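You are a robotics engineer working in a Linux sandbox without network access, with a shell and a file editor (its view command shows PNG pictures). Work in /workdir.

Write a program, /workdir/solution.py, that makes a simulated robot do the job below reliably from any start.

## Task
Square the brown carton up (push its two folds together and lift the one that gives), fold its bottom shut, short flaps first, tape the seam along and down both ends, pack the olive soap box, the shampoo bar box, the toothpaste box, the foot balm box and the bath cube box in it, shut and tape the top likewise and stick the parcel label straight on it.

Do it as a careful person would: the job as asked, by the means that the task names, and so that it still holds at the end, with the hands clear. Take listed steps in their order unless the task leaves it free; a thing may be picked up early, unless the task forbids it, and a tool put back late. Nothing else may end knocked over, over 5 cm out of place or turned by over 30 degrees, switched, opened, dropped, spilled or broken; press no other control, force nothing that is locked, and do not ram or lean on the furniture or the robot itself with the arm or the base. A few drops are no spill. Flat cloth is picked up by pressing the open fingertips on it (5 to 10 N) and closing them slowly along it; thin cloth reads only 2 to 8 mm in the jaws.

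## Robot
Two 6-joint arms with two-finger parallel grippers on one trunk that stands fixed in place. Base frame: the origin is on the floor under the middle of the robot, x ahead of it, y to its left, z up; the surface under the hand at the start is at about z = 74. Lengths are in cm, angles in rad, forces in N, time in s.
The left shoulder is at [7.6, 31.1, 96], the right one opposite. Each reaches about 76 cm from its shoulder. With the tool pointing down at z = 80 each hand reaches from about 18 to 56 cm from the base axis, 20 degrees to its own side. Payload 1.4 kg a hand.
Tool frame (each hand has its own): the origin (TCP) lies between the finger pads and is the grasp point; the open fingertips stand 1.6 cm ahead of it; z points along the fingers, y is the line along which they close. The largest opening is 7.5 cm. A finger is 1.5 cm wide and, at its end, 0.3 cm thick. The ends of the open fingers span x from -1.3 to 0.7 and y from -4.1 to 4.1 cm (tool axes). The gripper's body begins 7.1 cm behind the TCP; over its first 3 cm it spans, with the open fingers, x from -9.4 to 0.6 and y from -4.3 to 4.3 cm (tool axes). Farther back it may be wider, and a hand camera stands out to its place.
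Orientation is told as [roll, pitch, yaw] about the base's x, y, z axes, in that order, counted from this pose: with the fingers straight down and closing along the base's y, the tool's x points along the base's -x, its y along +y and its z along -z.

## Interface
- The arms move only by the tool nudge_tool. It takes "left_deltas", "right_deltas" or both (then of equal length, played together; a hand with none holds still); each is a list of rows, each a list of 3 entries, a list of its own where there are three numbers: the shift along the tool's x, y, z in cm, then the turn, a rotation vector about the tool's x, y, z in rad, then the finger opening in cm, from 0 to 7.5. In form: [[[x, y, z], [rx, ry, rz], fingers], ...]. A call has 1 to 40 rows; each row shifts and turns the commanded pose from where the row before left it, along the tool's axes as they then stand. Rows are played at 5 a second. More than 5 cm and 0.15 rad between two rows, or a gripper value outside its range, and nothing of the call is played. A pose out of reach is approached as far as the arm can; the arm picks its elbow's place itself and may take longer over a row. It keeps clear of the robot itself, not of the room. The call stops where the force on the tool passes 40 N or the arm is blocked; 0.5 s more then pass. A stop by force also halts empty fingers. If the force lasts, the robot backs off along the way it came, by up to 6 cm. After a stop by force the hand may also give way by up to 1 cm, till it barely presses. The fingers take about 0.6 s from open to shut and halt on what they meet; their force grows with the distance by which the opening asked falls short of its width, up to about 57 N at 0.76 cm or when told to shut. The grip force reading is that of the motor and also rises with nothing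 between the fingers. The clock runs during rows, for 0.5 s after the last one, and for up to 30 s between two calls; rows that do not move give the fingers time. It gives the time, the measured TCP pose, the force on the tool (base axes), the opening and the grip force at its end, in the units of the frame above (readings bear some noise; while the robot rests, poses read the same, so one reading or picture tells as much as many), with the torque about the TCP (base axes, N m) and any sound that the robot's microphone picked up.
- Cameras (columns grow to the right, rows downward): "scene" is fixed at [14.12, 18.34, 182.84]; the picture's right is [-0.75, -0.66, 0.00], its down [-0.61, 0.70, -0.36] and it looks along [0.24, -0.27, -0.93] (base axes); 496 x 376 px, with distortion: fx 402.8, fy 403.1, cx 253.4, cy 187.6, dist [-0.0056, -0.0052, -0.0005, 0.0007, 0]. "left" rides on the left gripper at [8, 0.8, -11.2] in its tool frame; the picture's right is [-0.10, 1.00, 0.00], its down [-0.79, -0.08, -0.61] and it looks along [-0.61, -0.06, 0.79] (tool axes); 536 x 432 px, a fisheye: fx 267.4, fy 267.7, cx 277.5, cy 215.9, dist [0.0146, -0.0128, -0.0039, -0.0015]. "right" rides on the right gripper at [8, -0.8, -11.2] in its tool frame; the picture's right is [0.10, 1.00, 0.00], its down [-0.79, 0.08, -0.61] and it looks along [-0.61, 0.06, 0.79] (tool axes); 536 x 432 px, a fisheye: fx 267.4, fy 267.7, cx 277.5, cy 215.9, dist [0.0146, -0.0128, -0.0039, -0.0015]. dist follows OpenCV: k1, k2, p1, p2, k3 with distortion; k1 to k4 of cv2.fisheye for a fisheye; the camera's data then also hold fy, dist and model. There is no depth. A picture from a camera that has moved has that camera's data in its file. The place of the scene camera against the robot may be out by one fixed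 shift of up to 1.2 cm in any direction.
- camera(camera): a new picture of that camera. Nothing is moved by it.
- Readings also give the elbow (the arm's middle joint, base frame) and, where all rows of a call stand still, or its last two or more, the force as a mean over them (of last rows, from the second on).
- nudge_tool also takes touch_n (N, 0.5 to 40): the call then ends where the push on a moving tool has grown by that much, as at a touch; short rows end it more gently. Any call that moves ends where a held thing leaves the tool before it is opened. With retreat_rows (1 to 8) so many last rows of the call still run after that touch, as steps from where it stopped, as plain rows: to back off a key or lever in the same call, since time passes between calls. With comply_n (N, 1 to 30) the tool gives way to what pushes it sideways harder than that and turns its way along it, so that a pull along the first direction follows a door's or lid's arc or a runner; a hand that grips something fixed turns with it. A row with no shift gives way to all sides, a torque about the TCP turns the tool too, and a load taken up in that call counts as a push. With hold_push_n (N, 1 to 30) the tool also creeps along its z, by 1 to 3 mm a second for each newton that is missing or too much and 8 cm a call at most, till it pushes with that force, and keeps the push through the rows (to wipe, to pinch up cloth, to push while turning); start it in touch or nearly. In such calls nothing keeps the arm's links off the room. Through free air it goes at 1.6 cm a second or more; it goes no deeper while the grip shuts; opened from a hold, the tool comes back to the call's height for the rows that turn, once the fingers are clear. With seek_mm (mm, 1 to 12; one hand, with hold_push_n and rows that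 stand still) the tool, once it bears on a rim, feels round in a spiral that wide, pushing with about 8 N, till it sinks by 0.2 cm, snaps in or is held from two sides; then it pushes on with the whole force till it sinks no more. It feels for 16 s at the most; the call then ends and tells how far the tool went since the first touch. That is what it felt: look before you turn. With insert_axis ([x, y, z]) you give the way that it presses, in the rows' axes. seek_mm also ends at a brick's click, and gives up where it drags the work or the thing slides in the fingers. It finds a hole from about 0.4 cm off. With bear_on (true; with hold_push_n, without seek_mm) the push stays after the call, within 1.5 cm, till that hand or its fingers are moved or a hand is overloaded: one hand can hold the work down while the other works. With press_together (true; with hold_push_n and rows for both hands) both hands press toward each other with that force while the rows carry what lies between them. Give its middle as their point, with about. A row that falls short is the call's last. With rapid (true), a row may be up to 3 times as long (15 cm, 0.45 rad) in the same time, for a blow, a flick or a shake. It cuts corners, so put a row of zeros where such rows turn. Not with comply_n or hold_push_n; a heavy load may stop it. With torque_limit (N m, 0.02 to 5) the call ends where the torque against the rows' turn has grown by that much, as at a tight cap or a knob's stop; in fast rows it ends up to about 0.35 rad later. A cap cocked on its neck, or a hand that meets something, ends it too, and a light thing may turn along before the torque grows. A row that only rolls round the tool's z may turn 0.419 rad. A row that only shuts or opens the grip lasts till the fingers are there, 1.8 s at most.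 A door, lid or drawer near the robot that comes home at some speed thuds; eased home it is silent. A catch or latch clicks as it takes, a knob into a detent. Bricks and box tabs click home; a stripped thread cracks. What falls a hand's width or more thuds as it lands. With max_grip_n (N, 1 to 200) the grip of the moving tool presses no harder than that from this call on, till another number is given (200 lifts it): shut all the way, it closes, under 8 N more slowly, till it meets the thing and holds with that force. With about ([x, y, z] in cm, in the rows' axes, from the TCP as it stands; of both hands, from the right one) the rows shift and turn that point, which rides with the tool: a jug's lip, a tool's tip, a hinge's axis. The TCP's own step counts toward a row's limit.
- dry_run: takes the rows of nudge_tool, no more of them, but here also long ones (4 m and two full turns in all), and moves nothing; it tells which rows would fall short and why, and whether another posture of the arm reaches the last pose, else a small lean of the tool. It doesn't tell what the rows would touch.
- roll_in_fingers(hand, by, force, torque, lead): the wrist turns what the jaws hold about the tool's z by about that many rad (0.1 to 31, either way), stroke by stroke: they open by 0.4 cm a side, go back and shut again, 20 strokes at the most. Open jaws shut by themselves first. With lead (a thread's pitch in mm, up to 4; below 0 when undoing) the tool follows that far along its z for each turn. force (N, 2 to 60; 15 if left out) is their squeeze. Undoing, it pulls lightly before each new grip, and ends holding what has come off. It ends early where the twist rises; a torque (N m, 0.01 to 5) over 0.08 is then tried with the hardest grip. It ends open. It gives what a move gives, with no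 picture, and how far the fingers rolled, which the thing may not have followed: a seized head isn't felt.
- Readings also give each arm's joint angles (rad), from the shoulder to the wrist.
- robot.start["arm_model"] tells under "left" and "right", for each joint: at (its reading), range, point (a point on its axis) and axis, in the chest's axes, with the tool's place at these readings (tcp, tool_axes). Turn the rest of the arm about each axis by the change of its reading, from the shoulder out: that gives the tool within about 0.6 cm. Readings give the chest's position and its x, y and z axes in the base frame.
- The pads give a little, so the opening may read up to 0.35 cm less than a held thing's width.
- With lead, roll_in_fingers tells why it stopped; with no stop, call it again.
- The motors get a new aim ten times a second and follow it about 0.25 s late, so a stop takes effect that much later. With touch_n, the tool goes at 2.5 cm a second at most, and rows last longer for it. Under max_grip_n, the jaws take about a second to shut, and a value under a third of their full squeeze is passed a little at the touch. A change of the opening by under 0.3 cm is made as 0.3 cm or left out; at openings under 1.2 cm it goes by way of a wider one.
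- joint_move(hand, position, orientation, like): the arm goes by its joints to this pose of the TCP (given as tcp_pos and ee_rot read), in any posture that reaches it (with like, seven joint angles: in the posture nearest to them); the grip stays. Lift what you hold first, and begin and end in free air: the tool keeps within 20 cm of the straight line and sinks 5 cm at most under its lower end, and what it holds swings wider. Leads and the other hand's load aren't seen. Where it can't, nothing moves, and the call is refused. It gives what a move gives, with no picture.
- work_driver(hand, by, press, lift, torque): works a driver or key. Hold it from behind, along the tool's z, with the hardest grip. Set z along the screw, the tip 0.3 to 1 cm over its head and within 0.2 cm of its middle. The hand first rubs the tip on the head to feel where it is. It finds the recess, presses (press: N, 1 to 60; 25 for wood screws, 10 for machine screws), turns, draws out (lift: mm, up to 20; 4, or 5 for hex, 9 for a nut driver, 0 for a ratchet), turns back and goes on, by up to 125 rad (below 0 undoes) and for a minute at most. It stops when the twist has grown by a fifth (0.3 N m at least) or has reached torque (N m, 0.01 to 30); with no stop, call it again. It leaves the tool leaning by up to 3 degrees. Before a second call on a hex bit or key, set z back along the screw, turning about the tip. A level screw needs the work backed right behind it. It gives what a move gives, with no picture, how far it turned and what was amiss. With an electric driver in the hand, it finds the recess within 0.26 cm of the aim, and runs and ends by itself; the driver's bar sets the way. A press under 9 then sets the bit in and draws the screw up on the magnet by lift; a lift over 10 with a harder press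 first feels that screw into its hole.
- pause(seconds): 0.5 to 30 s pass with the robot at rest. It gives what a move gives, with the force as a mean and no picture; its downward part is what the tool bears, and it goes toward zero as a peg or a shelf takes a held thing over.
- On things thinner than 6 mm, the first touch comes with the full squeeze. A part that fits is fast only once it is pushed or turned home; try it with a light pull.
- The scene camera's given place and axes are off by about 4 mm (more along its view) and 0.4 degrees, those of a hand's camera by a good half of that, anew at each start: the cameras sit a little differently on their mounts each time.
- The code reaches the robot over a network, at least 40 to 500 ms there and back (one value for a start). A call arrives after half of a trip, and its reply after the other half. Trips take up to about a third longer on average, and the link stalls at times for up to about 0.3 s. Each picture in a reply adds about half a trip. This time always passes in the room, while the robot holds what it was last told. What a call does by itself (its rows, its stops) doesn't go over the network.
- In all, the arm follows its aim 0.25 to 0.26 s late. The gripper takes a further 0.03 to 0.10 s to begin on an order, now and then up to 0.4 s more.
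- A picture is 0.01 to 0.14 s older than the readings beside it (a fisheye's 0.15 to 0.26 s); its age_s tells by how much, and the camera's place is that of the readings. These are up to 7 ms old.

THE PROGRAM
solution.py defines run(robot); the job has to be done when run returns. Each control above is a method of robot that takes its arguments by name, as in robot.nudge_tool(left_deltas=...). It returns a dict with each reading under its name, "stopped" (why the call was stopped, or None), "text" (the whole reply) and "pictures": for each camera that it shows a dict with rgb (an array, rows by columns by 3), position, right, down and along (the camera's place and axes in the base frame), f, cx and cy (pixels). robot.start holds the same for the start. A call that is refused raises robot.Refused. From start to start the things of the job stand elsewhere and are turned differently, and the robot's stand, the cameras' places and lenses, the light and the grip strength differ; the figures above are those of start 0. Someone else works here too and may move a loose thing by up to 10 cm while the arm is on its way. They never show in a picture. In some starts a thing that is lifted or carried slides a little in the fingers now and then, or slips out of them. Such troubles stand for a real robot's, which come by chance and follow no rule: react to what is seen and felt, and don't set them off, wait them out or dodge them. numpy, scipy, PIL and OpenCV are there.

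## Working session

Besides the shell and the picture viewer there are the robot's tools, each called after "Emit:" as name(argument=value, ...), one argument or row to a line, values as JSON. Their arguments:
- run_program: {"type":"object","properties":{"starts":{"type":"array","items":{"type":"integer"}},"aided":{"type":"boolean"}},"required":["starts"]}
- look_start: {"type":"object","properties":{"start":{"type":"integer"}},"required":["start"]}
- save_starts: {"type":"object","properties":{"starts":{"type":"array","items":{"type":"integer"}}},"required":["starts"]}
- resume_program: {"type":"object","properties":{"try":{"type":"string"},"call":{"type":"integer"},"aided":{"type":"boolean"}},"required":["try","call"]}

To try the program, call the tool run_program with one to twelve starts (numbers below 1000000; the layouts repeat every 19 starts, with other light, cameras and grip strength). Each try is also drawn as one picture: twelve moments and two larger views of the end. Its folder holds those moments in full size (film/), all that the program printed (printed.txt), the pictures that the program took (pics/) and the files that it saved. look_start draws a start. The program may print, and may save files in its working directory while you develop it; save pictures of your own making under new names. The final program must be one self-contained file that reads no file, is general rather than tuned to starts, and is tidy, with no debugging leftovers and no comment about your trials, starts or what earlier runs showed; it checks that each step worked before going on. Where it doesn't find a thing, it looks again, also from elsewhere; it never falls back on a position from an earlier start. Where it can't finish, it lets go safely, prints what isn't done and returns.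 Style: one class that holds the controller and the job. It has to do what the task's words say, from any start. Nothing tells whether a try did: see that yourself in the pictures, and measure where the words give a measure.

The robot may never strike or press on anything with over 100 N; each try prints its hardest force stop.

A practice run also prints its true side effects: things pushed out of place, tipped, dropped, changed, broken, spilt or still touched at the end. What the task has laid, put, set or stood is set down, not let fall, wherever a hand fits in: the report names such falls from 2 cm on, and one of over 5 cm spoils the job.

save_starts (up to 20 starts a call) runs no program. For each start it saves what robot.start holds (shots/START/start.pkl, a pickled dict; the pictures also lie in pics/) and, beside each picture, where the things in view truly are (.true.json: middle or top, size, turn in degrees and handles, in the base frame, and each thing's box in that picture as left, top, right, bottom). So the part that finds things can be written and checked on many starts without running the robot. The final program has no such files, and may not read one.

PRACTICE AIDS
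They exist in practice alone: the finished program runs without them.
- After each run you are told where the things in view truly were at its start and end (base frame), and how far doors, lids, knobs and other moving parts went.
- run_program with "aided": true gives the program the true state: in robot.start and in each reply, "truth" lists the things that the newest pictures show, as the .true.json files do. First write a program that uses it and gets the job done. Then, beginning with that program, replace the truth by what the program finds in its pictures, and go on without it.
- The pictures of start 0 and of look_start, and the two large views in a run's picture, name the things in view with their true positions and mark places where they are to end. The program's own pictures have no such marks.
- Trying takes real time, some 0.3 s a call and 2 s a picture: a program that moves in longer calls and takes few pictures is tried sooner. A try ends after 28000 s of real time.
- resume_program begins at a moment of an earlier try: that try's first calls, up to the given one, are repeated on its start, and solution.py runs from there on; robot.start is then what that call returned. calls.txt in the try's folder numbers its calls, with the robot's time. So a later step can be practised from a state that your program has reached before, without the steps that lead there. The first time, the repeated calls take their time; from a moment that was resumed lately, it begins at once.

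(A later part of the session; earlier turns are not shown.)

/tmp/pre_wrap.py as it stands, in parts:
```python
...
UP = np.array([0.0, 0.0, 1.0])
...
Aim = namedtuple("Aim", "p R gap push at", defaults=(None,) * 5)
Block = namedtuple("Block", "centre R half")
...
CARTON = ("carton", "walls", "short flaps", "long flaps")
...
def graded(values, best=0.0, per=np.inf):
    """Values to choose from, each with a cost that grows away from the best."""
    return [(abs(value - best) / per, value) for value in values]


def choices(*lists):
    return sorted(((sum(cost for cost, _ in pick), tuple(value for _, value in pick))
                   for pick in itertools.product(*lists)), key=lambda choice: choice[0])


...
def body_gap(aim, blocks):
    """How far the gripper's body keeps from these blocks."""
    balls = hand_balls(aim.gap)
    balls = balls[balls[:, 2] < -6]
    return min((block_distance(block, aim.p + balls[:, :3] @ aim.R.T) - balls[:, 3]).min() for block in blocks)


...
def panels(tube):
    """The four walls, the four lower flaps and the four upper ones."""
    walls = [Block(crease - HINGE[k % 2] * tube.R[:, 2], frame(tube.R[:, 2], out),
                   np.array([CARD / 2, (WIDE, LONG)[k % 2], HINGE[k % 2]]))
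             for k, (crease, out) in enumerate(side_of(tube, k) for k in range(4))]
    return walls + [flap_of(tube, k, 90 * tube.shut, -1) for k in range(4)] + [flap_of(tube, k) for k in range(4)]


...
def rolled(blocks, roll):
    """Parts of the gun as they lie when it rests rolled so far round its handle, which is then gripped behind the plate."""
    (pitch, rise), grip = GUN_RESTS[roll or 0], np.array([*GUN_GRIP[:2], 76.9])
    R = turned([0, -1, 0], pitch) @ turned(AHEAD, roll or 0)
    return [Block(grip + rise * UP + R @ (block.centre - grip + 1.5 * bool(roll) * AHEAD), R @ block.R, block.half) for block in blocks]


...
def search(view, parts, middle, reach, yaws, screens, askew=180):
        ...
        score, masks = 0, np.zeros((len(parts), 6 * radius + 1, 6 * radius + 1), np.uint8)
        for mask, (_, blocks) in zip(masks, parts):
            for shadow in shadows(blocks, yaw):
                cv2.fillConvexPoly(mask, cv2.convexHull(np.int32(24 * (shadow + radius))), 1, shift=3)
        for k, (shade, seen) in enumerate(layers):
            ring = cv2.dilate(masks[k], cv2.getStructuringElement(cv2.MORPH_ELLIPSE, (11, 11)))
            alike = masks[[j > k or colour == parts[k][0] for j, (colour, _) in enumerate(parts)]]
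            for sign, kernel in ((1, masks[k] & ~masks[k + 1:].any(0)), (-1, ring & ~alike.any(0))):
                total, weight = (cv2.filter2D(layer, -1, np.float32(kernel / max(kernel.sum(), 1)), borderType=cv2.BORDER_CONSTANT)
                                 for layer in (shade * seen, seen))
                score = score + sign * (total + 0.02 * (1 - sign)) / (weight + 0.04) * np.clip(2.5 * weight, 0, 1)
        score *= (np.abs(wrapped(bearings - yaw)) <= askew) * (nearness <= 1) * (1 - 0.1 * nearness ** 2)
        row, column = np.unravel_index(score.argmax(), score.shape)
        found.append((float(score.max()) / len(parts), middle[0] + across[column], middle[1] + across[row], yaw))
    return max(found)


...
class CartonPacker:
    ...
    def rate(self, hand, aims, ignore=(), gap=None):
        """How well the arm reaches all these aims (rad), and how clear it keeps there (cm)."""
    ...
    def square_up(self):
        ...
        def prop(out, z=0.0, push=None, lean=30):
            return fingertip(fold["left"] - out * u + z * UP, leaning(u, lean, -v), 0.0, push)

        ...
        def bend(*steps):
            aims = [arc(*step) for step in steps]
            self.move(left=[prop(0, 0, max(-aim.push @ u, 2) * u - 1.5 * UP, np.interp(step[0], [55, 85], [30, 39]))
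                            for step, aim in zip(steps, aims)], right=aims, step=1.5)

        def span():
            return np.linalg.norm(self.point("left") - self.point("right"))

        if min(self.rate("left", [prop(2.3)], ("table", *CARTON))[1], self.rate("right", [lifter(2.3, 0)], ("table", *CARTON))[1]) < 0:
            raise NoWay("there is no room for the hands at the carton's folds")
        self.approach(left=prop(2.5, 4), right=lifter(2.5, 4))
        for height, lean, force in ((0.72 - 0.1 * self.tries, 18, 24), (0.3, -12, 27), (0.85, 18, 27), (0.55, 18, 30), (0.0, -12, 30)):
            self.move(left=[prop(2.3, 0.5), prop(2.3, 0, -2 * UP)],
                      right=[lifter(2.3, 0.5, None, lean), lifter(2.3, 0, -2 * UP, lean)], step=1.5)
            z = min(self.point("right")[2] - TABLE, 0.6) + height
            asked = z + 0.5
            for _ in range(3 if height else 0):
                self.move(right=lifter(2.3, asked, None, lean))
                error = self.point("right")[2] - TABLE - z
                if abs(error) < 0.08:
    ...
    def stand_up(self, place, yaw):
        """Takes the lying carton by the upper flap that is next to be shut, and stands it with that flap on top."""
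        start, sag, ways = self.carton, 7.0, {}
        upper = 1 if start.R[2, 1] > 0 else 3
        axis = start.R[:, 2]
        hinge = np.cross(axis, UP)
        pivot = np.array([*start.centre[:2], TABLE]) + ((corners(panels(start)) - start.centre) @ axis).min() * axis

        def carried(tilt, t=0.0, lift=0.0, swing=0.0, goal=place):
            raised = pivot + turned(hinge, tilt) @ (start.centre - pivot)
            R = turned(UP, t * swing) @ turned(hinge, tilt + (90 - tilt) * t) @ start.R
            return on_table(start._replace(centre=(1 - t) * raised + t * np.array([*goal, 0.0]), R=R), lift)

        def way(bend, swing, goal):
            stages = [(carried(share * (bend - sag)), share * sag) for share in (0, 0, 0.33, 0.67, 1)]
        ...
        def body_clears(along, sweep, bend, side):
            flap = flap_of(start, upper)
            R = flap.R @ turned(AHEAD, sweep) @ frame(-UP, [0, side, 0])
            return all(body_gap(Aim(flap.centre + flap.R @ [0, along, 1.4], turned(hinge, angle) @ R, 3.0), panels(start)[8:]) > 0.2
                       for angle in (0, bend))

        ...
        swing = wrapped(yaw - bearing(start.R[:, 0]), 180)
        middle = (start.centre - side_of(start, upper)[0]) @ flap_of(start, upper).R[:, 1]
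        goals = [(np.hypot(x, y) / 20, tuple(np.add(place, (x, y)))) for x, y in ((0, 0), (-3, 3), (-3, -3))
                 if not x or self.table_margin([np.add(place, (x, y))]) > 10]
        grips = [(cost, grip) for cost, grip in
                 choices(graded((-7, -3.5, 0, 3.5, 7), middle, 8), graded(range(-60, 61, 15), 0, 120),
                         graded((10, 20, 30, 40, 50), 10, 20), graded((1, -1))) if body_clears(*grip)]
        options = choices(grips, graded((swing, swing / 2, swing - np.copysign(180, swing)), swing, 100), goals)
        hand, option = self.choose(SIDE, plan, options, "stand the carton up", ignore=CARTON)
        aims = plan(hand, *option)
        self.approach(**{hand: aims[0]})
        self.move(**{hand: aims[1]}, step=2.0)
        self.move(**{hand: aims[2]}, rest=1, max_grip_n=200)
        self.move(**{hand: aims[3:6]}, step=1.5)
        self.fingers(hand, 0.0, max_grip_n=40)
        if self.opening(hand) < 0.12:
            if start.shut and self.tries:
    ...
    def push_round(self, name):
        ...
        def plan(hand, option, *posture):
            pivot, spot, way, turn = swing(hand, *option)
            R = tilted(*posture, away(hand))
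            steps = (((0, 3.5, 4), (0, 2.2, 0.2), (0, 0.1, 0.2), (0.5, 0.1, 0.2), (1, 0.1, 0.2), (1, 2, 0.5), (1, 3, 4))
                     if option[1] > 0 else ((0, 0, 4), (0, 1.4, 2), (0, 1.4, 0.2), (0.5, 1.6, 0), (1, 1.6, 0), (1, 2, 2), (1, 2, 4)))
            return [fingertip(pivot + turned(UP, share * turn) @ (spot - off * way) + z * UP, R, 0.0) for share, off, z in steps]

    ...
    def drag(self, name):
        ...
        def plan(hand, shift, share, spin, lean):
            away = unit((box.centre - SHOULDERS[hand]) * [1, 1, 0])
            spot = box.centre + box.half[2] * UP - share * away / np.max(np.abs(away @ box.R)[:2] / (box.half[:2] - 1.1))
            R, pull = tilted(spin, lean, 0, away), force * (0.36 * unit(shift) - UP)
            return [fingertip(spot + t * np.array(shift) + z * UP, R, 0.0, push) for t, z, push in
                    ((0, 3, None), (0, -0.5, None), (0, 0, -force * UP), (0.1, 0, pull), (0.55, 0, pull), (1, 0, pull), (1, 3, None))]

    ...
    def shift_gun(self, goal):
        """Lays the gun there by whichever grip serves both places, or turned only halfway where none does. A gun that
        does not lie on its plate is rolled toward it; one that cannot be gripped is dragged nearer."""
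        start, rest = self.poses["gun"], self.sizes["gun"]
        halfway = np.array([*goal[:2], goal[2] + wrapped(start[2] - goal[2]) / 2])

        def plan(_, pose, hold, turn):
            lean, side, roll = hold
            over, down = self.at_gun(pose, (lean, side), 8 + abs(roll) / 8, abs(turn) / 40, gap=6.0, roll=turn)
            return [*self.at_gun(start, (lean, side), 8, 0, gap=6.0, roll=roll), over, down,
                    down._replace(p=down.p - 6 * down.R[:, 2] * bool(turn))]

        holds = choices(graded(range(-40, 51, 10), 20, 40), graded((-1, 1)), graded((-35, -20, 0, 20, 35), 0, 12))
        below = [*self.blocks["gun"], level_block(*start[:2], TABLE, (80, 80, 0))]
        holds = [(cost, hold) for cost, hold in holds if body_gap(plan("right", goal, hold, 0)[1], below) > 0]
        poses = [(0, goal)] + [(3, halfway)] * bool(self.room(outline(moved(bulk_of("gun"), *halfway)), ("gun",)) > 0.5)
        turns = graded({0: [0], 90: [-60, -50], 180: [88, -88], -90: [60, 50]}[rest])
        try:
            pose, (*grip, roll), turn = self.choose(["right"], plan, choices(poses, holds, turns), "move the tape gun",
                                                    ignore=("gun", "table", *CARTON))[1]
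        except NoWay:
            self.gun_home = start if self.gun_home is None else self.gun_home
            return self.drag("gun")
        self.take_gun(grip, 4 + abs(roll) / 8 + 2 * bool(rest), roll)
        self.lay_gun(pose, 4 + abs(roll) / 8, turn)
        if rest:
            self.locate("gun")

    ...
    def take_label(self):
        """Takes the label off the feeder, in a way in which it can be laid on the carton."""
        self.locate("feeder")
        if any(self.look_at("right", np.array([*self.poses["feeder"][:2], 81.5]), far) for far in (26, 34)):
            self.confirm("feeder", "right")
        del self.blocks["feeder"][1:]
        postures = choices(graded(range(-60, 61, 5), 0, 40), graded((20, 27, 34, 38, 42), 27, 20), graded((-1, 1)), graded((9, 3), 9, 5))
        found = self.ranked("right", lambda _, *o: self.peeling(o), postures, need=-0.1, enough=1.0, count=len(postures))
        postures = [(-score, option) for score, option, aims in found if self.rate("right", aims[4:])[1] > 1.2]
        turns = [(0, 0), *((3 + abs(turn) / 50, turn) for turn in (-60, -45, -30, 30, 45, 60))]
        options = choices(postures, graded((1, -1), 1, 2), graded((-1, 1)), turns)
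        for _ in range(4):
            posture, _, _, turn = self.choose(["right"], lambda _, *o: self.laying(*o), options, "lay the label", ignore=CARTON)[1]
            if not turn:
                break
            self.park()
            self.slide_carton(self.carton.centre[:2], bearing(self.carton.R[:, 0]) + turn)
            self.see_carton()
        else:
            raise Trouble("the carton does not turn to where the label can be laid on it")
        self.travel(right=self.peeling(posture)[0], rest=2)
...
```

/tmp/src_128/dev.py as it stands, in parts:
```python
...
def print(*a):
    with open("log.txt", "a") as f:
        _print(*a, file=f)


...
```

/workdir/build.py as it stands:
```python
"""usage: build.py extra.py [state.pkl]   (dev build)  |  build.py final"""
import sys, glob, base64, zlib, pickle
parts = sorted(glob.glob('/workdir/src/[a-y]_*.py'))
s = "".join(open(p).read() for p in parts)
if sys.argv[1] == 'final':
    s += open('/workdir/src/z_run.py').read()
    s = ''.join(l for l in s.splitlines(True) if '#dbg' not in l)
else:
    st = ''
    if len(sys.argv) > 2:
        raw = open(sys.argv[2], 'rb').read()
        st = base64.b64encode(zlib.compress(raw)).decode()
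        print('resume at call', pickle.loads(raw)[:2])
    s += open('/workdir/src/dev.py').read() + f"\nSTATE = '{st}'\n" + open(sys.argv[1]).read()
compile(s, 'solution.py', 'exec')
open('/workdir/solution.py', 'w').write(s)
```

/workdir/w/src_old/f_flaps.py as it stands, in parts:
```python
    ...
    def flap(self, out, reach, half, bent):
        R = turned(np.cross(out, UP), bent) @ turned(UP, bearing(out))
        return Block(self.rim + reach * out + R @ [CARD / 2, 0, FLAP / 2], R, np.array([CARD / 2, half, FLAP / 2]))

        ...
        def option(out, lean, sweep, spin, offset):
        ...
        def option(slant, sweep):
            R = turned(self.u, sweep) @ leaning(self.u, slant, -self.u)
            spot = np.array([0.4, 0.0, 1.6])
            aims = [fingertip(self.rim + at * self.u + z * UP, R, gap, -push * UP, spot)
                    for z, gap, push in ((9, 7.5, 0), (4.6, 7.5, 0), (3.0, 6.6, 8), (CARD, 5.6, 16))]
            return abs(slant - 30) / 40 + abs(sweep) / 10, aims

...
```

```bash
cd /workdir && cat > w/ed119.py <<'EOF'
import glob
def wrap(start, at, indent=None):
    """Breaks the one line that holds `start` before `at`, indented to the bracket then open."""
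    hits = 0
    for f in glob.glob('/workdir/src/[a-y]_*.py'):
        L = open(f).read().split('\n')
        for i, l in enumerate(L):
            if start in l and len(l) > 130 and '#dbg' not in l:
                k = l.rindex(at); stack = []
                for j, ch in enumerate(l[:k]):
                    if ch in '([{': stack.append(j)
                    if ch in ')]}' and stack: stack.pop()
                col = stack[-1] + 1 if stack else len(l) - len(l.lstrip())
                L[i] = l[:k].rstrip() + '\n' + ' ' * (indent or col) + l[k:]; hits += 1
        open(f, 'w').write('\n'.join(L))
    assert hits == 1, (start, hits)
wrap('return [Block(grip + rise * UP', 'for block in blocks')
wrap('total, weight = (cv2.filter2D', 'borderType=')
wrap('if min(self.rate("left", [prop(2.3)]', 'self.rate("right"')
wrap('for height, lean, force in ((0.72', '(0.55, 18, 30)')
wrap('return all(body_gap(Aim(flap.centre', 'panels(start)')
wrap('if option[1] > 0 else ((0, 0, 4)', 'else ((0, 0, 4)')
wrap('((0, 3, None), (0, -0.5, None)', '(0.55, 0, pull)')
wrap('postures = choices(graded(range(-60, 61, 5)', 'graded((-1, 1))')
wrap('posture, _, _, turn = self.choose', 'ignore=CARTON')
EOF
python3 w/ed119.py && python3 build.py final && python3 -c "
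import ast
print('same code', ast.dump(ast.parse(open('/tmp/pre_wrap.py').read()))==ast.dump(ast.parse(open('/workdir/solution.py').read())))" && diff /tmp/pre_wrap.py solution.py | grep '^>' | cut -c1-135; python3 w/lint.py | tail -3; grep -n -i -E "dbg|truth|open\(|pickle|start [0-9]|run [0-9]" solution.py; cp solution.py /tmp/final_129.py
```

```text
same code True
>     return [Block(grip + rise * UP + R @ (block.centre - grip + 1.5 * bool(roll) * AHEAD), R @ block.R, block.half)
>             for block in blocks]
>                 total, weight = (cv2.filter2D(layer, -1, np.float32(kernel / max(kernel.sum(), 1)),
>                                               borderType=cv2.BORDER_CONSTANT)
>         if min(self.rate("left", [prop(2.3)], ("table", *CARTON))[1],
>                self.rate("right", [lifter(2.3, 0)], ("table", *CARTON))[1]) < 0:
>         for height, lean, force in ((0.72 - 0.1 * self.tries, 18, 24), (0.3, -12, 27), (0.85, 18, 27),
>                                     (0.55, 18, 30), (0.0, -12, 30)):
>             return all(body_gap(Aim(flap.centre + flap.R @ [0, along, 1.4], turned(hinge, angle) @ R, 3.0),
>                                 panels(start)[8:]) > 0.2
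>                      if option[1] > 0
>                      else ((0, 0, 4), (0, 1.4, 2), (0, 1.4, 0.2), (0.5, 1.6, 0), (1, 1.6, 0), (1, 2, 2), (1, 2, 4)))
>                     ((0, 3, None), (0, -0.5, None), (0, 0, -force * UP), (0.1, 0, pull),
>                      (0.55, 0, pull), (1, 0, pull), (1, 3, None))]
>         postures = choices(graded(range(-60, 61, 5), 0, 40), graded((20, 27, 34, 38, 42), 27, 20),
>                            graded((-1, 1)), graded((9, 3), 9, 5))
>             posture, _, _, turn = self.choose(["right"], lambda _, *o: self.laying(*o), options, "lay the label",
>                                               ignore=CARTON)[1]
unused in plan 1824 ['hand']
long lines []
classes ['Trouble', 'NoWay', 'CartonPacker']
```

Emit:
run_program(
  starts=[468,469,470,471,472,473,474,475,476,477,478,479],
)

```text
start 468: the program ran to its end; ended at 1424 s after 549 calls; force stops 0; side effects: none; picture: runs/129_start468/film.png
truly, at the start (base frame, cm): brown carton middle [33.3, -0.6, 74.2], turned -58.0 degrees; olive soap box middle [27.9, 21.5, 75.5], turned 109.0 degrees; brown carton inside top [29.5, -3.0, 82.3], turned -58.0 degrees; shampoo bar box middle [32.4, 40.9, 75.5], turned -169.0 degrees; toothpaste box middle [37.7, 27.0, 75.5], turned 115.0 degrees; foot balm box middle [58.9, 0.1, 75.8], turned 45.0 degrees; bath cube box middle [54.2, 15.2, 75.6], turned 93.0 degrees; parcel label middle [59.0, -32.8, 81.5], turned -87.0 degrees; blue tape gun middle [35.6, -43.2, 76.9], turned 14.0 degrees; brown carton left top flap middle [38.9, 6.9, 74.8], turned to 0.0 degrees (shut 90.0, open 0.0); brown carton left wall middle [31.4, 2.4, 74.8], turned to 2.0 degrees (shut 90.0, open 0.0); brown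 carton right bottom flap middle [36.0, -21.8, 74.5], turned to -0.0 degrees (shut 90.0, open 0.0); brown carton front top flap middle [41.1, 4.1, 74.2], turned to 0.0 degrees (shut 90.0, open 0.0); brown carton back bottom flap middle [33.9, -19.0, 75.1], turned to 0.0 degrees (shut 90.0, open 0.0); brown carton left bottom flap middle [24.0, -2.2, 74.8], turned to 0.0 degrees (shut 90.0, open 0.0); brown carton front bottom flap middle [25.5, -5.4, 74.2], turned to 0.0 degrees (shut 90.0, open 0.0)
truly, at the end (base frame, cm): brown carton middle [43.6, 0.5, 79.2], turned -33.0 degrees; parcel label middle [40.8, -4.2, 84.5], turned -123.0 degrees; blue tape gun middle [34.8, -43.1, 76.9], turned 14.0 degrees
truly, parts that move: brown carton left top flap turns from 90 (shut) to 0 (open) degrees: 0 at the start, -0.6 to 159.8 on the way, 97.1 at the end; brown carton left wall turns from 90 (shut) to 0 (open) degrees: 2 at the start, 2 to 133.8 on the way, 90.6 at the end; brown carton right bottom flap turns from 90 (shut) to 0 (open) degrees: -0 at the start, -0 to 159.8 on the way, 89.7 at the end; brown carton front top flap turns from 90 (shut) to 0 (open) degrees: 0 at the start, 0 to 91.1 on the way, 90.3 at the end; brown carton back bottom flap turns from 90 (shut) to 0 (open) degrees: 0 at the start, -6.7 to 90.7 on the way, 90 at the end; brown carton left bottom flap turns from 90 (shut) to 0 (open) degrees: 0 at the start, -0.1 to 161.2 on the way, 89.7 at the end; brown carton front bottom flap turns from 90 (shut) to 0 (open) degrees: 0 at the start, -4.6 to 90.7 on the way, 90 at the end; brown carton back wall turns from 90 (shut) to 0 (open) degrees: 178 at the start, 46.2 to 178 on the way, 89.4 at the end
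Trouble: the foot balm box is not in the fingers.
The carton is packed, taped and labelled.

start 469: the program ran to its end; ended at 1435 s after 552 calls; force stops 0; side effects: none; picture: runs/129_start469/film.png
truly, at the start (base frame, cm): brown carton middle [44.2, -6.5, 74.2], turned -82.0 degrees; olive soap box middle [48.7, 33.0, 75.5], turned -101.0 degrees; brown carton inside top [39.8, -7.1, 82.3], turned -82.0 degrees; shampoo bar box middle [38.2, 35.6, 75.5], turned -175.0 degrees; toothpaste box middle [44.3, 16.3, 75.5], turned 161.0 degrees; foot balm box middle [66.6, -17.0, 75.8], turned 125.0 degrees; bath cube box middle [66.2, 2.0, 75.6], turned -72.0 degrees; parcel label middle [68.5, -32.9, 81.5], turned -111.0 degrees; brown carton left bottom flap middle [35.1, -4.3, 74.8], turned to 0.0 degrees (shut 90.0, open 0.0); brown carton left wall middle [43.7, -3.0, 74.8], turned to 2.0 degrees (shut 90.0, open 0.0); brown carton front bottom flap middle [35.2, -7.8, 74.2], turned to 0.0 degrees (shut 90.0, open 0.0); blue tape gun middle [54.1, -52.8, 76.9], turned 7.0 degrees; brown carton right bottom flap middle [38.5, -27.0, 74.5], turned to -0.0 degrees (shut 90.0, open 0.0); brown carton left top flap middle [52.4, -1.7, 74.8], turned to 0.0 degrees (shut 90.0, open 0.0); brown carton back bottom flap middle [37.6, -23.6, 75.1], turned to 0.0 degrees (shut 90.0, open 0.0); brown carton front top flap middle [53.3, -5.1, 74.2], turned to 0.0 degrees (shut 90.0, open 0.0)
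truly, at the end (base frame, cm): brown carton middle [44.1, -0.3, 79.2], turned -34.0 degrees; parcel label middle [42.3, -4.7, 84.5], turned -123.0 degrees
truly, parts that move: brown carton left bottom flap turns from 90 (shut) to 0 (open) degrees: 0 at the start, -0.4 to 162.4 on the way, 89.7 at the end; brown carton left wall turns from 90 (shut) to 0 (open) degrees: 2 at the start, 2 to 133.8 on the way, 89 at the end; brown carton front bottom flap turns from 90 (shut) to 0 (open) degrees: 0 at the start, -4.7 to 90.7 on the way, 90 at the end; brown carton right bottom flap turns from 90 (shut) to 0 (open) degrees: -0 at the start, -0 to 161.5 on the way, 89.7 at the end; brown carton left top flap turns from 90 (shut) to 0 (open) degrees: 0 at the start, -1.2 to 162.3 on the way, 98.6 at the end; brown carton back bottom flap turns from 90 (shut) to 0 (open) degrees: 0 at the start, -5.3 to 90.7 on the way, 90 at the end; brown carton front top flap turns from 90 (shut) to 0 (open) degrees: 0 at the start, -0.4 to 90.7 on the way, 90.3 at the end; brown carton back wall turns from 90 (shut) to 0 (open) degrees: 178 at the start, 46.2 to 178 on the way, 91 at the end
The carton is packed, taped and labelled.

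start 470: the program ran to its end; ended at 1388 s after 550 calls; force stops 0; side effects: none; picture: runs/129_start470/film.png
truly, at the start (base frame, cm): brown carton middle [28.6, -7.9, 74.2], turned -62.0 degrees; olive soap box middle [51.8, 2.5, 75.5], turned 100.0 degrees; brown carton inside top [24.6, -10.0, 82.3], turned -62.0 degrees; shampoo bar box middle [23.8, 9.3, 75.5], turned 96.0 degrees; toothpaste box middle [31.4, 21.0, 75.5], turned 179.0 degrees; foot balm box middle [55.9, -17.0, 75.8], turned 84.0 degrees; bath cube box middle [48.5, 13.4, 75.6], turned -47.0 degrees; parcel label middle [62.7, -35.2, 81.5], turned -93.0 degrees; blue tape gun middle [41.9, -47.6, 76.9], turned -1.0 degrees; brown carton back bottom flap middle [27.9, -26.3, 75.1], turned to 0.0 degrees (shut 90.0, open 0.0); brown carton back wall middle [36.0, -22.1, 75.1], turned to 178.0 degrees (shut 90.0, open 0.0); brown carton back top flap middle [44.1, -17.8, 75.1], turned to 0.0 degrees (shut 90.0, open 0.0); brown carton front bottom flap middle [20.5, -12.2, 74.2], turned to 0.0 degrees (shut 90.0, open 0.0)
truly, at the end (base frame, cm): brown carton middle [44.2, 0.0, 79.2], turned -35.0 degrees; parcel label middle [42.4, -4.3, 84.5], turned -124.0 degrees
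truly, parts that move: brown carton back bottom flap turns from 90 (shut) to 0 (open) degrees: 0 at the start, -4.9 to 90.7 on the way, 90 at the end; brown carton back wall turns from 90 (shut) to 0 (open) degrees: 178 at the start, 45.8 to 178 on the way, 90.3 at the end; brown carton back top flap turns from 90 (shut) to 0 (open) degrees: 0 at the start, -8.2 to 90.3 on the way, 90.2 at the end; brown carton front bottom flap turns from 90 (shut) to 0 (open) degrees: 0 at the start, -9.1 to 90.7 on the way, 90 at the end; brown carton left wall turns from 90 (shut) to 0 (open) degrees: 2 at the start, 2 to 134.2 on the way, 89.7 at the end; brown carton left top flap turns from 90 (shut) to 0 (open) degrees: 0 at the start, -1.2 to 162 on the way, 98.5 at the end; brown carton front top flap turns from 90 (shut) to 0 (open) degrees: 0 at the start, -0.4 to 90.8 on the way, 90.3 at the end; brown carton left bottom flap turns from 90 (shut) to 0 (open) degrees: 0 at the start, 0 to 160.4 on the way, 89.7 at the end
The carton is packed, taped and labelled.

start 471: the program ran to its end; ended at 1675 s after 627 calls; force stops 0; side effects: none; picture: runs/129_start471/film.png
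truly, at the start (base frame, cm): brown carton middle [24.6, -18.1, 74.2], turned -129.0 degrees; olive soap box middle [62.6, -17.4, 75.5], turned -175.0 degrees; brown carton inside top [21.1, -15.3, 82.3], turned -129.0 degrees; shampoo bar box middle [39.0, 9.3, 75.5], turned 115.0 degrees; toothpaste box middle [49.9, 3.3, 75.5], turned -65.0 degrees; foot balm box middle [69.1, -4.3, 75.8], turned -19.0 degrees; bath cube box middle [42.8, -8.5, 75.6], turned 92.0 degrees; parcel label middle [28.3, -47.1, 81.5], turned -149.0 degrees; label feeder middle [29.7, -49.4, 77.7], turned -149.0 degrees; brown carton back top flap middle [21.7, -36.2, 75.1], turned to 0.0 degrees (shut 90.0, open 0.0); brown carton front top flap middle [31.7, -23.8, 74.2], turned to 0.0 degrees (shut 90.0, open 0.0); brown carton left top flap middle [33.6, -20.8, 74.8], turned to 0.0 degrees (shut 90.0, open 0.0); leaflet middle [60.9, -44.6, 87.3], turned -135.0 degrees; brown carton back wall middle [14.6, -30.5, 75.1], turned to 178.0 degrees (shut 90.0, open 0.0); brown carton left wall middle [26.8, -15.3, 74.8], turned to 2.0 degrees (shut 90.0, open 0.0); brown carton back bottom flap middle [7.5, -24.8, 75.1], turned to 0.0 degrees (shut 90.0, open 0.0)
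truly, at the end (base frame, cm): brown carton middle [38.9, 0.9, 79.2], turned 10.0 degrees; parcel label middle [39.8, -4.0, 84.5], turned -79.0 degrees; blue tape gun middle [5.4, -56.1, 76.9], turned -59.0 degrees; label feeder middle [29.7, -49.4, 77.7], turned -149.0 degrees
truly, parts that move: brown carton back top flap turns from 90 (shut) to 0 (open) degrees: 0 at the start, -6.4 to 90.3 on the way, 90.2 at the end; brown carton front top flap turns from 90 (shut) to 0 (open) degrees: 0 at the start, -0.5 to 90.8 on the way, 90.3 at the end; brown carton left top flap turns from 90 (shut) to 0 (open) degrees: 0 at the start, -0.9 to 160.1 on the way, 97.3 at the end; brown carton back wall turns from 90 (shut) to 0 (open) degrees: 178 at the start, 47.5 to 178 on the way, 90.2 at the end; brown carton left wall turns from 90 (shut) to 0 (open) degrees: 2 at the start, 2 to 132.5 on the way, 89.8 at the end; brown carton back bottom flap turns from 90 (shut) to 0 (open) degrees: 0 at the start, -5.5 to 90.8 on the way, 90 at the end; brown carton left bottom flap turns from 90 (shut) to 0 (open) degrees: 0 at the start, -0.7 to 160.6 on the way, 89.7 at the end; brown carton front bottom flap turns from 90 (shut) to 0 (open) degrees: 0 at the start, -3.9 to 90.8 on the way, 90 at the end
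Trouble: the toothpaste box is not in the fingers.
The carton is packed, taped and labelled.

start 472: the program ran to its end; ended at 1629 s after 569 calls; force stops 0; side effects: none; picture: runs/129_start472/film.png
truly, at the start (base frame, cm): brown carton middle [48.9, 7.1, 74.2], turned -80.0 degrees; olive soap box middle [66.8, 31.8, 75.5], turned 117.0 degrees; brown carton inside top [44.5, 6.3, 82.3], turned -80.0 degrees; shampoo bar box middle [42.0, 42.5, 75.5], turned -154.0 degrees; toothpaste box middle [71.0, 17.3, 75.5], turned 75.0 degrees; foot balm box middle [37.4, 22.2, 75.8], turned -80.0 degrees; bath cube box middle [47.0, 28.3, 75.6], turned -98.0 degrees; parcel label middle [74.5, -27.7, 81.5], turned -102.0 degrees; brown carton back bottom flap middle [42.8, -10.3, 75.1], turned to 0.0 degrees (shut 90.0, open 0.0); brown carton front bottom flap middle [39.9, 5.4, 74.2], turned to 0.0 degrees (shut 90.0, open 0.0); brown carton left bottom flap middle [39.7, 8.9, 74.8], turned to 0.0 degrees (shut 90.0, open 0.0); brown carton left wall middle [48.2, 10.5, 74.8], turned to 2.0 degrees (shut 90.0, open 0.0); brown carton back wall middle [51.8, -8.7, 75.1], turned to 178.0 degrees (shut 90.0, open 0.0); brown carton left top flap middle [56.8, 12.1, 74.8], turned to 0.0 degrees (shut 90.0, open 0.0); brown carton front top flap middle [57.9, 8.7, 74.2], turned to 0.0 degrees (shut 90.0, open 0.0); brown carton back top flap middle [60.8, -7.0, 75.1], turned to 0.0 degrees (shut 90.0, open 0.0)
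truly, at the end (base frame, cm): brown carton middle [44.2, 0.4, 79.2], turned -32.0 degrees; parcel label middle [41.1, -3.7, 84.5], turned -121.0 degrees
truly, parts that move: brown carton back bottom flap turns from 90 (shut) to 0 (open) degrees: 0 at the start, -5.3 to 90.9 on the way, 90 at the end; brown carton front bottom flap turns from 90 (shut) to 0 (open) degrees: 0 at the start, -8.6 to 90.8 on the way, 90 at the end; brown carton left bottom flap turns from 90 (shut) to 0 (open) degrees: 0 at the start, 0 to 162.4 on the way, 89.7 at the end; brown carton left wall turns from 90 (shut) to 0 (open) degrees: 2 at the start, 2 to 134.3 on the way, 90.7 at the end; brown carton back wall turns from 90 (shut) to 0 (open) degrees: 178 at the start, 45.7 to 178 on the way, 89.3 at the end; brown carton left top flap turns from 90 (shut) to 0 (open) degrees: 0 at the start, -1.5 to 165.8 on the way, 101 at the end; brown carton front top flap turns from 90 (shut) to 0 (open) degrees: 0 at the start, 0 to 91.3 on the way, 90.3 at the end; brown carton back top flap turns from 90 (shut) to 0 (open) degrees: 0 at the start, -7.3 to 90.3 on the way, 90.2 at the end
Trouble: the shampoo bar box is not in the fingers.
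Trouble: a short flap does not go in.
The carton is packed, taped and labelled.

start 473: the program ran to its end; ended at 1679 s after 647 calls; force stops 0; side effects: none; picture: runs/129_start473/film.png
truly, at the start (base frame, cm): brown carton middle [44.0, -7.0, 74.2], turned -90.0 degrees; olive soap box middle [37.2, 25.6, 75.5], turned -82.0 degrees; brown carton inside top [39.5, -7.0, 82.3], turned -90.0 degrees; shampoo bar box middle [47.0, 14.9, 75.5], turned 52.0 degrees; toothpaste box middle [51.0, 26.6, 75.5], turned 82.0 degrees; foot balm box middle [61.7, 2.4, 75.8], turned -160.0 degrees; bath cube box middle [64.6, 19.1, 75.6], turned -110.0 degrees; parcel label middle [66.0, -35.0, 81.5], turned -90.0 degrees; blue tape gun middle [46.9, -48.6, 76.9], turned 10.0 degrees; brown carton back bottom flap middle [34.9, -23.0, 75.1], turned to 0.0 degrees (shut 90.0, open 0.0); brown carton back wall middle [44.0, -23.0, 75.1], turned to 178.0 degrees (shut 90.0, open 0.0); brown carton back top flap middle [53.1, -23.0, 75.1], turned to 0.0 degrees (shut 90.0, open 0.0)
truly, at the end (base frame, cm): brown carton middle [44.0, 0.1, 79.2], turned -34.0 degrees; parcel label middle [42.4, -4.1, 84.5], turned -123.0 degrees
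truly, parts that move: brown carton back bottom flap turns from 90 (shut) to 0 (open) degrees: 0 at the start, -5.5 to 90.7 on the way, 90 at the end; brown carton back wall turns from 90 (shut) to 0 (open) degrees: 178 at the start, 47.1 to 178 on the way, 92 at the end; brown carton back top flap turns from 90 (shut) to 0 (open) degrees: 0 at the start, -6.2 to 90.3 on the way, 90.2 at the end; brown carton left wall turns from 90 (shut) to 0 (open) degrees: 2 at the start, 2 to 132.9 on the way, 88 at the end; brown carton left bottom flap turns from 90 (shut) to 0 (open) degrees: 0 at the start, -0.2 to 161.6 on the way, 89.7 at the end; brown carton front bottom flap turns from 90 (shut) to 0 (open) degrees: 0 at the start, -4.7 to 90.8 on the way, 90 at the end; brown carton left top flap turns from 90 (shut) to 0 (open) degrees: 0 at the start, -1.5 to 162.1 on the way, 98.5 at the end; brown carton front top flap turns from 90 (shut) to 0 (open) degrees: 0 at the start, 0 to 90.6 on the way, 90.3 at the end
Trouble: the bath cube box does not go down into the carton.
Trouble: the bath cube box does not go down into the carton.
Trouble: the bath cube box does not go down into the carton.
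The carton is packed, taped and labelled.

start 474: the program ran to its end; ended at 1577 s after 554 calls; force stops 0; side effects: none; picture: runs/129_start474/film.png
truly, at the start (base frame, cm): brown carton middle [29.0, -17.0, 74.2], turned -90.0 degrees; olive soap box middle [19.8, 8.0, 75.5], turned 22.0 degrees; brown carton inside top [24.5, -17.0, 82.3], turned -90.0 degrees; shampoo bar box middle [48.9, 11.4, 75.5], turned -55.0 degrees; toothpaste box middle [22.4, 17.0, 75.5], turned 14.0 degrees; foot balm box middle [52.3, -9.2, 75.8], turned -37.0 degrees; bath cube box middle [38.0, 0.4, 75.6], turned 54.0 degrees; parcel label middle [51.0, -45.0, 81.5], turned -90.0 degrees; brown carton front top flap middle [38.1, -17.0, 74.2], turned to 0.0 degrees (shut 90.0, open 0.0); brown carton left wall middle [29.0, -13.5, 74.8], turned to 2.0 degrees (shut 90.0, open 0.0); brown carton left top flap middle [37.7, -13.5, 74.8], turned to 0.0 degrees (shut 90.0, open 0.0); brown carton back wall middle [29.0, -33.0, 75.1], turned to 178.0 degrees (shut 90.0, open 0.0); brown carton back top flap middle [38.1, -33.0, 75.1], turned to 0.0 degrees (shut 90.0, open 0.0); brown carton front bottom flap middle [19.9, -17.0, 74.2], turned to 0.0 degrees (shut 90.0, open 0.0); brown carton left bottom flap middle [20.3, -13.5, 74.8], turned to 0.0 degrees (shut 90.0, open 0.0); brown carton back bottom flap middle [19.9, -33.0, 75.1], turned to 0.0 degrees (shut 90.0, open 0.0)
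truly, at the end (base frame, cm): brown carton middle [43.6, -0.4, 79.2], turned -34.0 degrees; parcel label middle [40.8, -4.0, 84.5], turned -125.0 degrees; blue tape gun middle [31.0, -59.2, 76.9], turned 9.0 degrees
truly, parts that move: brown carton front top flap turns from 90 (shut) to 0 (open) degrees: 0 at the start, -0.9 to 90.5 on the way, 90.3 at the end; brown carton left wall turns from 90 (shut) to 0 (open) degrees: 2 at the start, 2 to 132.3 on the way, 88.6 at the end; brown carton left top flap turns from 90 (shut) to 0 (open) degrees: 0 at the start, -1.5 to 156.5 on the way, 95 at the end; brown carton back wall turns from 90 (shut) to 0 (open) degrees: 178 at the start, 47.7 to 178 on the way, 91.4 at the end; brown carton back top flap turns from 90 (shut) to 0 (open) degrees: 0 at the start, -6.8 to 90.3 on the way, 90.2 at the end; brown carton front bottom flap turns from 90 (shut) to 0 (open) degrees: 0 at the start, -7.8 to 90.7 on the way, 90 at the end; brown carton left bottom flap turns from 90 (shut) to 0 (open) degrees: 0 at the start, -0.2 to 158.1 on the way, 89.7 at the end; brown carton back bottom flap turns from 90 (shut) to 0 (open) degrees: 0 at the start, -2.5 to 90.7 on the way, 90 at the end
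Trouble: the toothpaste box is not in the fingers.
The carton is packed, taped and labelled.

start 475: the program ran to its end; ended at 1478 s after 529 calls; force stops 0; side effects: none; picture: runs/129_start475/film.png
truly, at the start (base frame, cm): brown carton middle [43.1, -16.4, 74.2], turned -109.0 degrees; olive soap box middle [33.4, 25.3, 75.5], turned 24.0 degrees; brown carton inside top [38.8, -14.9, 82.3], turned -109.0 degrees; shampoo bar box middle [60.9, 8.6, 75.5], turned 154.0 degrees; toothpaste box middle [61.5, 20.3, 75.5], turned -130.0 degrees; foot balm box middle [49.1, 17.6, 75.8], turned 49.0 degrees; bath cube box middle [47.0, 30.0, 75.6], turned -52.0 degrees; parcel label middle [63.9, -34.3, 81.5], turned -98.0 degrees; brown carton left bottom flap middle [35.9, -10.2, 74.8], turned to 0.0 degrees (shut 90.0, open 0.0); brown carton front bottom flap middle [34.4, -13.4, 74.2], turned to 0.0 degrees (shut 90.0, open 0.0); brown carton left wall middle [44.2, -13.0, 74.8], turned to 2.0 degrees (shut 90.0, open 0.0); brown carton back bottom flap middle [29.3, -28.6, 75.1], turned to 0.0 degrees (shut 90.0, open 0.0); brown carton back wall middle [37.9, -31.5, 75.1], turned to 178.0 degrees (shut 90.0, open 0.0); brown carton right bottom flap middle [28.5, -32.0, 74.5], turned to -0.0 degrees (shut 90.0, open 0.0); brown carton left top flap middle [52.5, -15.9, 74.8], turned to 0.0 degrees (shut 90.0, open 0.0); brown carton front top flap middle [51.7, -19.3, 74.2], turned to 0.0 degrees (shut 90.0, open 0.0)
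truly, at the end (base frame, cm): brown carton middle [43.5, 0.0, 79.2], turned -34.0 degrees; parcel label middle [41.0, -4.2, 84.5], turned -124.0 degrees
truly, parts that move: brown carton left bottom flap turns from 90 (shut) to 0 (open) degrees: 0 at the start, 0 to 161.1 on the way, 89.7 at the end; brown carton front bottom flap turns from 90 (shut) to 0 (open) degrees: 0 at the start, -4 to 90.8 on the way, 90 at the end; brown carton left wall turns from 90 (shut) to 0 (open) degrees: 2 at the start, 2 to 134.3 on the way, 88.8 at the end; brown carton back bottom flap turns from 90 (shut) to 0 (open) degrees: 0 at the start, -5.1 to 90.7 on the way, 90 at the end; brown carton back wall turns from 90 (shut) to 0 (open) degrees: 178 at the start, 45.7 to 178 on the way, 91.2 at the end; brown carton right bottom flap turns from 90 (shut) to 0 (open) degrees: -0 at the start, -0 to 161.1 on the way, 89.7 at the end; brown carton left top flap turns from 90 (shut) to 0 (open) degrees: 0 at the start, -0.7 to 162.1 on the way, 98.6 at the end; brown carton front top flap turns from 90 (shut) to 0 (open) degrees: 0 at the start, -0.5 to 90.7 on the way, 90.3 at the end
The carton is packed, taped and labelled.

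start 476: the program ran to its end; ended at 1466 s after 552 calls; force stops 0; side effects: none; picture: runs/129_start476/film.png
truly, at the start (base frame, cm): brown carton middle [27.8, -8.3, 74.2], turned -92.0 degrees; olive soap box middle [52.7, 16.8, 75.5], turned -159.0 degrees; brown carton inside top [23.3, -8.2, 82.3], turned -92.0 degrees; shampoo bar box middle [22.2, 17.4, 75.5], turned -127.0 degrees; toothpaste box middle [42.9, 14.0, 75.5], turned 101.0 degrees; foot balm box middle [53.2, -6.2, 75.8], turned -11.0 degrees; bath cube box middle [49.7, 33.6, 75.6], turned -122.0 degrees; parcel label middle [58.7, -36.7, 81.5], turned -84.0 degrees; brown carton left wall middle [27.9, -4.8, 74.8], turned to 2.0 degrees (shut 90.0, open 0.0); brown carton left top flap middle [36.6, -5.1, 74.8], turned to 0.0 degrees (shut 90.0, open 0.0); brown carton front top flap middle [36.9, -8.6, 74.2], turned to 0.0 degrees (shut 90.0, open 0.0); brown carton back wall middle [27.4, -24.3, 75.1], turned to 178.0 degrees (shut 90.0, open 0.0); brown carton left bottom flap middle [19.1, -4.6, 74.8], turned to 0.0 degrees (shut 90.0, open 0.0); brown carton back top flap middle [36.5, -24.6, 75.1], turned to 0.0 degrees (shut 90.0, open 0.0); brown carton front bottom flap middle [18.7, -8.1, 74.2], turned to 0.0 degrees (shut 90.0, open 0.0); brown carton back bottom flap middle [18.2, -24.1, 75.1], turned to 0.0 degrees (shut 90.0, open 0.0)
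truly, at the end (base frame, cm): brown carton middle [44.5, 0.1, 79.2], turned -34.0 degrees; parcel label middle [42.0, -3.7, 84.5], turned -124.0 degrees; blue tape gun middle [35.2, -44.3, 76.9], turned 21.0 degrees
truly, parts that move: brown carton left wall turns from 90 (shut) to 0 (open) degrees: 2 at the start, 2 to 133.3 on the way, 89.6 at the end; brown carton left top flap turns from 90 (shut) to 0 (open) degrees: 0 at the start, -1.4 to 157.7 on the way, 95.8 at the end; brown carton front top flap turns from 90 (shut) to 0 (open) degrees: 0 at the start, 0 to 90.6 on the way, 90.3 at the end; brown carton back wall turns from 90 (shut) to 0 (open) degrees: 178 at the start, 46.6 to 178 on the way, 90.4 at the end; brown carton left bottom flap turns from 90 (shut) to 0 (open) degrees: 0 at the start, -0.7 to 161.4 on the way, 89.7 at the end; brown carton back top flap turns from 90 (shut) to 0 (open) degrees: 0 at the start, -6.5 to 90.3 on the way, 90.2 at the end; brown carton front bottom flap turns from 90 (shut) to 0 (open) degrees: 0 at the start, -5.3 to 90.8 on the way, 90 at the end; brown carton back bottom flap turns from 90 (shut) to 0 (open) degrees: 0 at the start, -4.7 to 90.8 on the way, 90 at the end
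The carton is packed, taped and labelled.

start 477: the program ran to its end; ended at 1438 s after 565 calls; force stops 0; side effects: none; picture: runs/129_start477/film.png
truly, at the start (base frame, cm): brown carton middle [44.0, 3.0, 74.2], turned -90.0 degrees; olive soap box middle [35.2, 26.6, 75.5], turned -101.0 degrees; brown carton inside top [39.5, 3.0, 82.3], turned -90.0 degrees; shampoo bar box middle [44.3, 42.5, 75.5], turned -156.0 degrees; toothpaste box middle [50.1, 30.3, 75.5], turned -177.0 degrees; foot balm box middle [47.8, 18.9, 75.8], turned -34.0 degrees; bath cube box middle [61.0, 40.5, 75.6], turned 54.0 degrees; parcel label middle [66.0, -25.0, 81.5], turned -90.0 degrees; blue tape gun middle [46.9, -38.6, 76.9], turned 10.0 degrees; brown carton right bottom flap middle [35.3, -16.5, 74.5], turned to -0.0 degrees (shut 90.0, open 0.0); brown carton left bottom flap middle [35.3, 6.5, 74.8], turned to 0.0 degrees (shut 90.0, open 0.0); brown carton left wall middle [44.0, 6.5, 74.8], turned to 2.0 degrees (shut 90.0, open 0.0); brown carton back bottom flap middle [34.9, -13.0, 75.1], turned to 0.0 degrees (shut 90.0, open 0.0); brown carton front bottom flap middle [34.9, 3.0, 74.2], turned to 0.0 degrees (shut 90.0, open 0.0); brown carton back wall middle [44.0, -13.0, 75.1], turned to 178.0 degrees (shut 90.0, open 0.0); brown carton left top flap middle [52.7, 6.5, 74.8], turned to 0.0 degrees (shut 90.0, open 0.0)
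truly, at the end (base frame, cm): brown carton middle [44.2, 0.1, 79.2], turned -34.0 degrees; parcel label middle [41.6, -4.5, 84.5], turned -124.0 degrees
truly, parts that move: brown carton right bottom flap turns from 90 (shut) to 0 (open) degrees: -0 at the start, -0.1 to 161.1 on the way, 89.7 at the end; brown carton left bottom flap turns from 90 (shut) to 0 (open) degrees: 0 at the start, -0.1 to 162.1 on the way, 89.8 at the end; brown carton left wall turns from 90 (shut) to 0 (open) degrees: 2 at the start, 2 to 134.6 on the way, 89.4 at the end; brown carton back bottom flap turns from 90 (shut) to 0 (open) degrees: 0 at the start, -5.2 to 90.7 on the way, 90 at the end; brown carton front bottom flap turns from 90 (shut) to 0 (open) degrees: 0 at the start, -4 to 90.8 on the way, 90 at the end; brown carton back wall turns from 90 (shut) to 0 (open) degrees: 178 at the start, 45.4 to 178 on the way, 90.6 at the end; brown carton left top flap turns from 90 (shut) to 0 (open) degrees: 0 at the start, -1.1 to 159.5 on the way, 96.9 at the end; brown carton front top flap turns from 90 (shut) to 0 (open) degrees: 0 at the start, -0.9 to 90.7 on the way, 90.3 at the end
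Trouble: the gun has slipped out of the fingers.
The carton is packed, taped and labelled.

start 478: the program ran to its end; ended at 1374 s after 534 calls; force stops 1, the hardest at 40 N; side effects: none; picture: runs/129_start478/film.png
truly, at the start (base frame, cm): brown carton middle [28.8, -5.6, 74.2], turned -66.0 degrees; olive soap box middle [28.3, 23.9, 75.5], turned -98.0 degrees; brown carton inside top [24.8, -7.4, 82.3], turned -66.0 degrees; shampoo bar box middle [32.6, 46.3, 75.5], turned -104.0 degrees; toothpaste box middle [53.8, 0.1, 75.5], turned 0.0 degrees; foot balm box middle [49.9, 40.3, 75.8], turned 21.0 degrees; bath cube box middle [48.4, 17.4, 75.6], turned -114.0 degrees; parcel label middle [59.5, -30.9, 81.5], turned -114.0 degrees; blue tape gun middle [36.2, -48.5, 76.9], turned 22.0 degrees; brown carton back bottom flap middle [27.0, -23.9, 75.1], turned to 0.0 degrees (shut 90.0, open 0.0); brown carton left top flap middle [35.4, 1.1, 74.8], turned to 0.0 degrees (shut 90.0, open 0.0); brown carton left wall middle [27.4, -2.4, 74.8], turned to 2.0 degrees (shut 90.0, open 0.0); brown carton back wall middle [35.3, -20.2, 75.1], turned to 178.0 degrees (shut 90.0, open 0.0); brown carton front top flap middle [37.2, -1.9, 74.2], turned to 0.0 degrees (shut 90.0, open 0.0); brown carton left bottom flap middle [19.4, -6.0, 74.8], turned to 0.0 degrees (shut 90.0, open 0.0); brown carton back top flap middle [43.7, -16.5, 75.1], turned to 0.0 degrees (shut 90.0, open 0.0)
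truly, at the end (base frame, cm): brown carton middle [44.1, -0.4, 79.2], turned -35.0 degrees; parcel label middle [40.8, -4.7, 84.5], turned -126.0 degrees; blue tape gun middle [36.6, -48.8, 76.9], turned 22.0 degrees
truly, parts that move: brown carton back bottom flap turns from 90 (shut) to 0 (open) degrees: 0 at the start, -6.4 to 90.8 on the way, 90 at the end; brown carton left top flap turns from 90 (shut) to 0 (open) degrees: 0 at the start, -1.5 to 161.9 on the way, 98.4 at the end; brown carton left wall turns from 90 (shut) to 0 (open) degrees: 2 at the start, 2 to 133 on the way, 89.4 at the end; brown carton back wall turns from 90 (shut) to 0 (open) degrees: 178 at the start, 47 to 178 on the way, 90.6 at the end; brown carton front top flap turns from 90 (shut) to 0 (open) degrees: 0 at the start, -0.6 to 90.7 on the way, 90.3 at the end; brown carton left bottom flap turns from 90 (shut) to 0 (open) degrees: 0 at the start, 0 to 162 on the way, 89.7 at the end; brown carton back top flap turns from 90 (shut) to 0 (open) degrees: 0 at the start, -7.3 to 90.3 on the way, 90.2 at the end; brown carton front bottom flap turns from 90 (shut) to 0 (open) degrees: 0 at the start, -3.7 to 90.8 on the way, 90 at the end
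Trouble: the bath cube box is not in the fingers.
Trouble: the bath cube box has slipped out of the fingers.
The carton is packed, taped and labelled.

start 479: the program ran to its end; ended at 1333 s after 544 calls; force stops 0; side effects: none; picture: runs/129_start479/film.png
truly, at the start (base frame, cm): brown carton middle [34.8, -8.5, 74.2], turned -82.0 degrees; olive soap box middle [30.2, 10.1, 75.5], turned 96.0 degrees; brown carton inside top [30.4, -9.2, 82.3], turned -82.0 degrees; shampoo bar box middle [34.7, 20.8, 75.5], turned -177.0 degrees; toothpaste box middle [57.1, 4.9, 75.5], turned -29.0 degrees; foot balm box middle [36.3, 31.1, 75.8], turned 107.0 degrees; bath cube box middle [63.8, 17.7, 75.6], turned -143.0 degrees; parcel label middle [61.6, -34.8, 81.5], turned -91.0 degrees; brown carton left wall middle [34.3, -5.1, 74.8], turned to 2.0 degrees (shut 90.0, open 0.0); brown carton left bottom flap middle [25.7, -6.3, 74.8], turned to 0.0 degrees (shut 90.0, open 0.0); brown carton front bottom flap middle [25.8, -9.9, 74.2], turned to 0.0 degrees (shut 90.0, open 0.0); brown carton back wall middle [37.2, -24.3, 75.1], turned to 178.0 degrees (shut 90.0, open 0.0); brown carton left top flap middle [43.0, -3.8, 74.8], turned to 0.0 degrees (shut 90.0, open 0.0); brown carton back bottom flap middle [28.1, -25.7, 75.1], turned to 0.0 degrees (shut 90.0, open 0.0); brown carton front top flap middle [43.9, -7.2, 74.2], turned to 0.0 degrees (shut 90.0, open 0.0); brown carton back top flap middle [46.2, -23.0, 75.1], turned to 0.0 degrees (shut 90.0, open 0.0)
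truly, at the end (base frame, cm): brown carton middle [44.2, -0.2, 79.2], turned -33.0 degrees; parcel label middle [41.7, -3.9, 84.5], turned -123.0 degrees
truly, parts that move: brown carton left wall turns from 90 (shut) to 0 (open) degrees: 2 at the start, 2 to 133.7 on the way, 89.4 at the end; brown carton left bottom flap turns from 90 (shut) to 0 (open) degrees: 0 at the start, -0.3 to 160.4 on the way, 89.8 at the end; brown carton front bottom flap turns from 90 (shut) to 0 (open) degrees: 0 at the start, -4.1 to 90.7 on the way, 90 at the end; brown carton back wall turns from 90 (shut) to 0 (open) degrees: 178 at the start, 46.3 to 178 on the way, 90.6 at the end; brown carton left top flap turns from 90 (shut) to 0 (open) degrees: 0 at the start, -0.5 to 162.4 on the way, 98.7 at the end; brown carton back bottom flap turns from 90 (shut) to 0 (open) degrees: 0 at the start, -5.2 to 90.7 on the way, 90 at the end; brown carton front top flap turns from 90 (shut) to 0 (open) degrees: 0 at the start, -0.4 to 90.8 on the way, 90.3 at the end; brown carton back top flap turns from 90 (shut) to 0 (open) degrees: 0 at the start, -6 to 90.3 on the way, 90.2 at the end
Trouble: the foot balm box has slipped out of the fingers.
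The carton is packed, taped and labelled.
```

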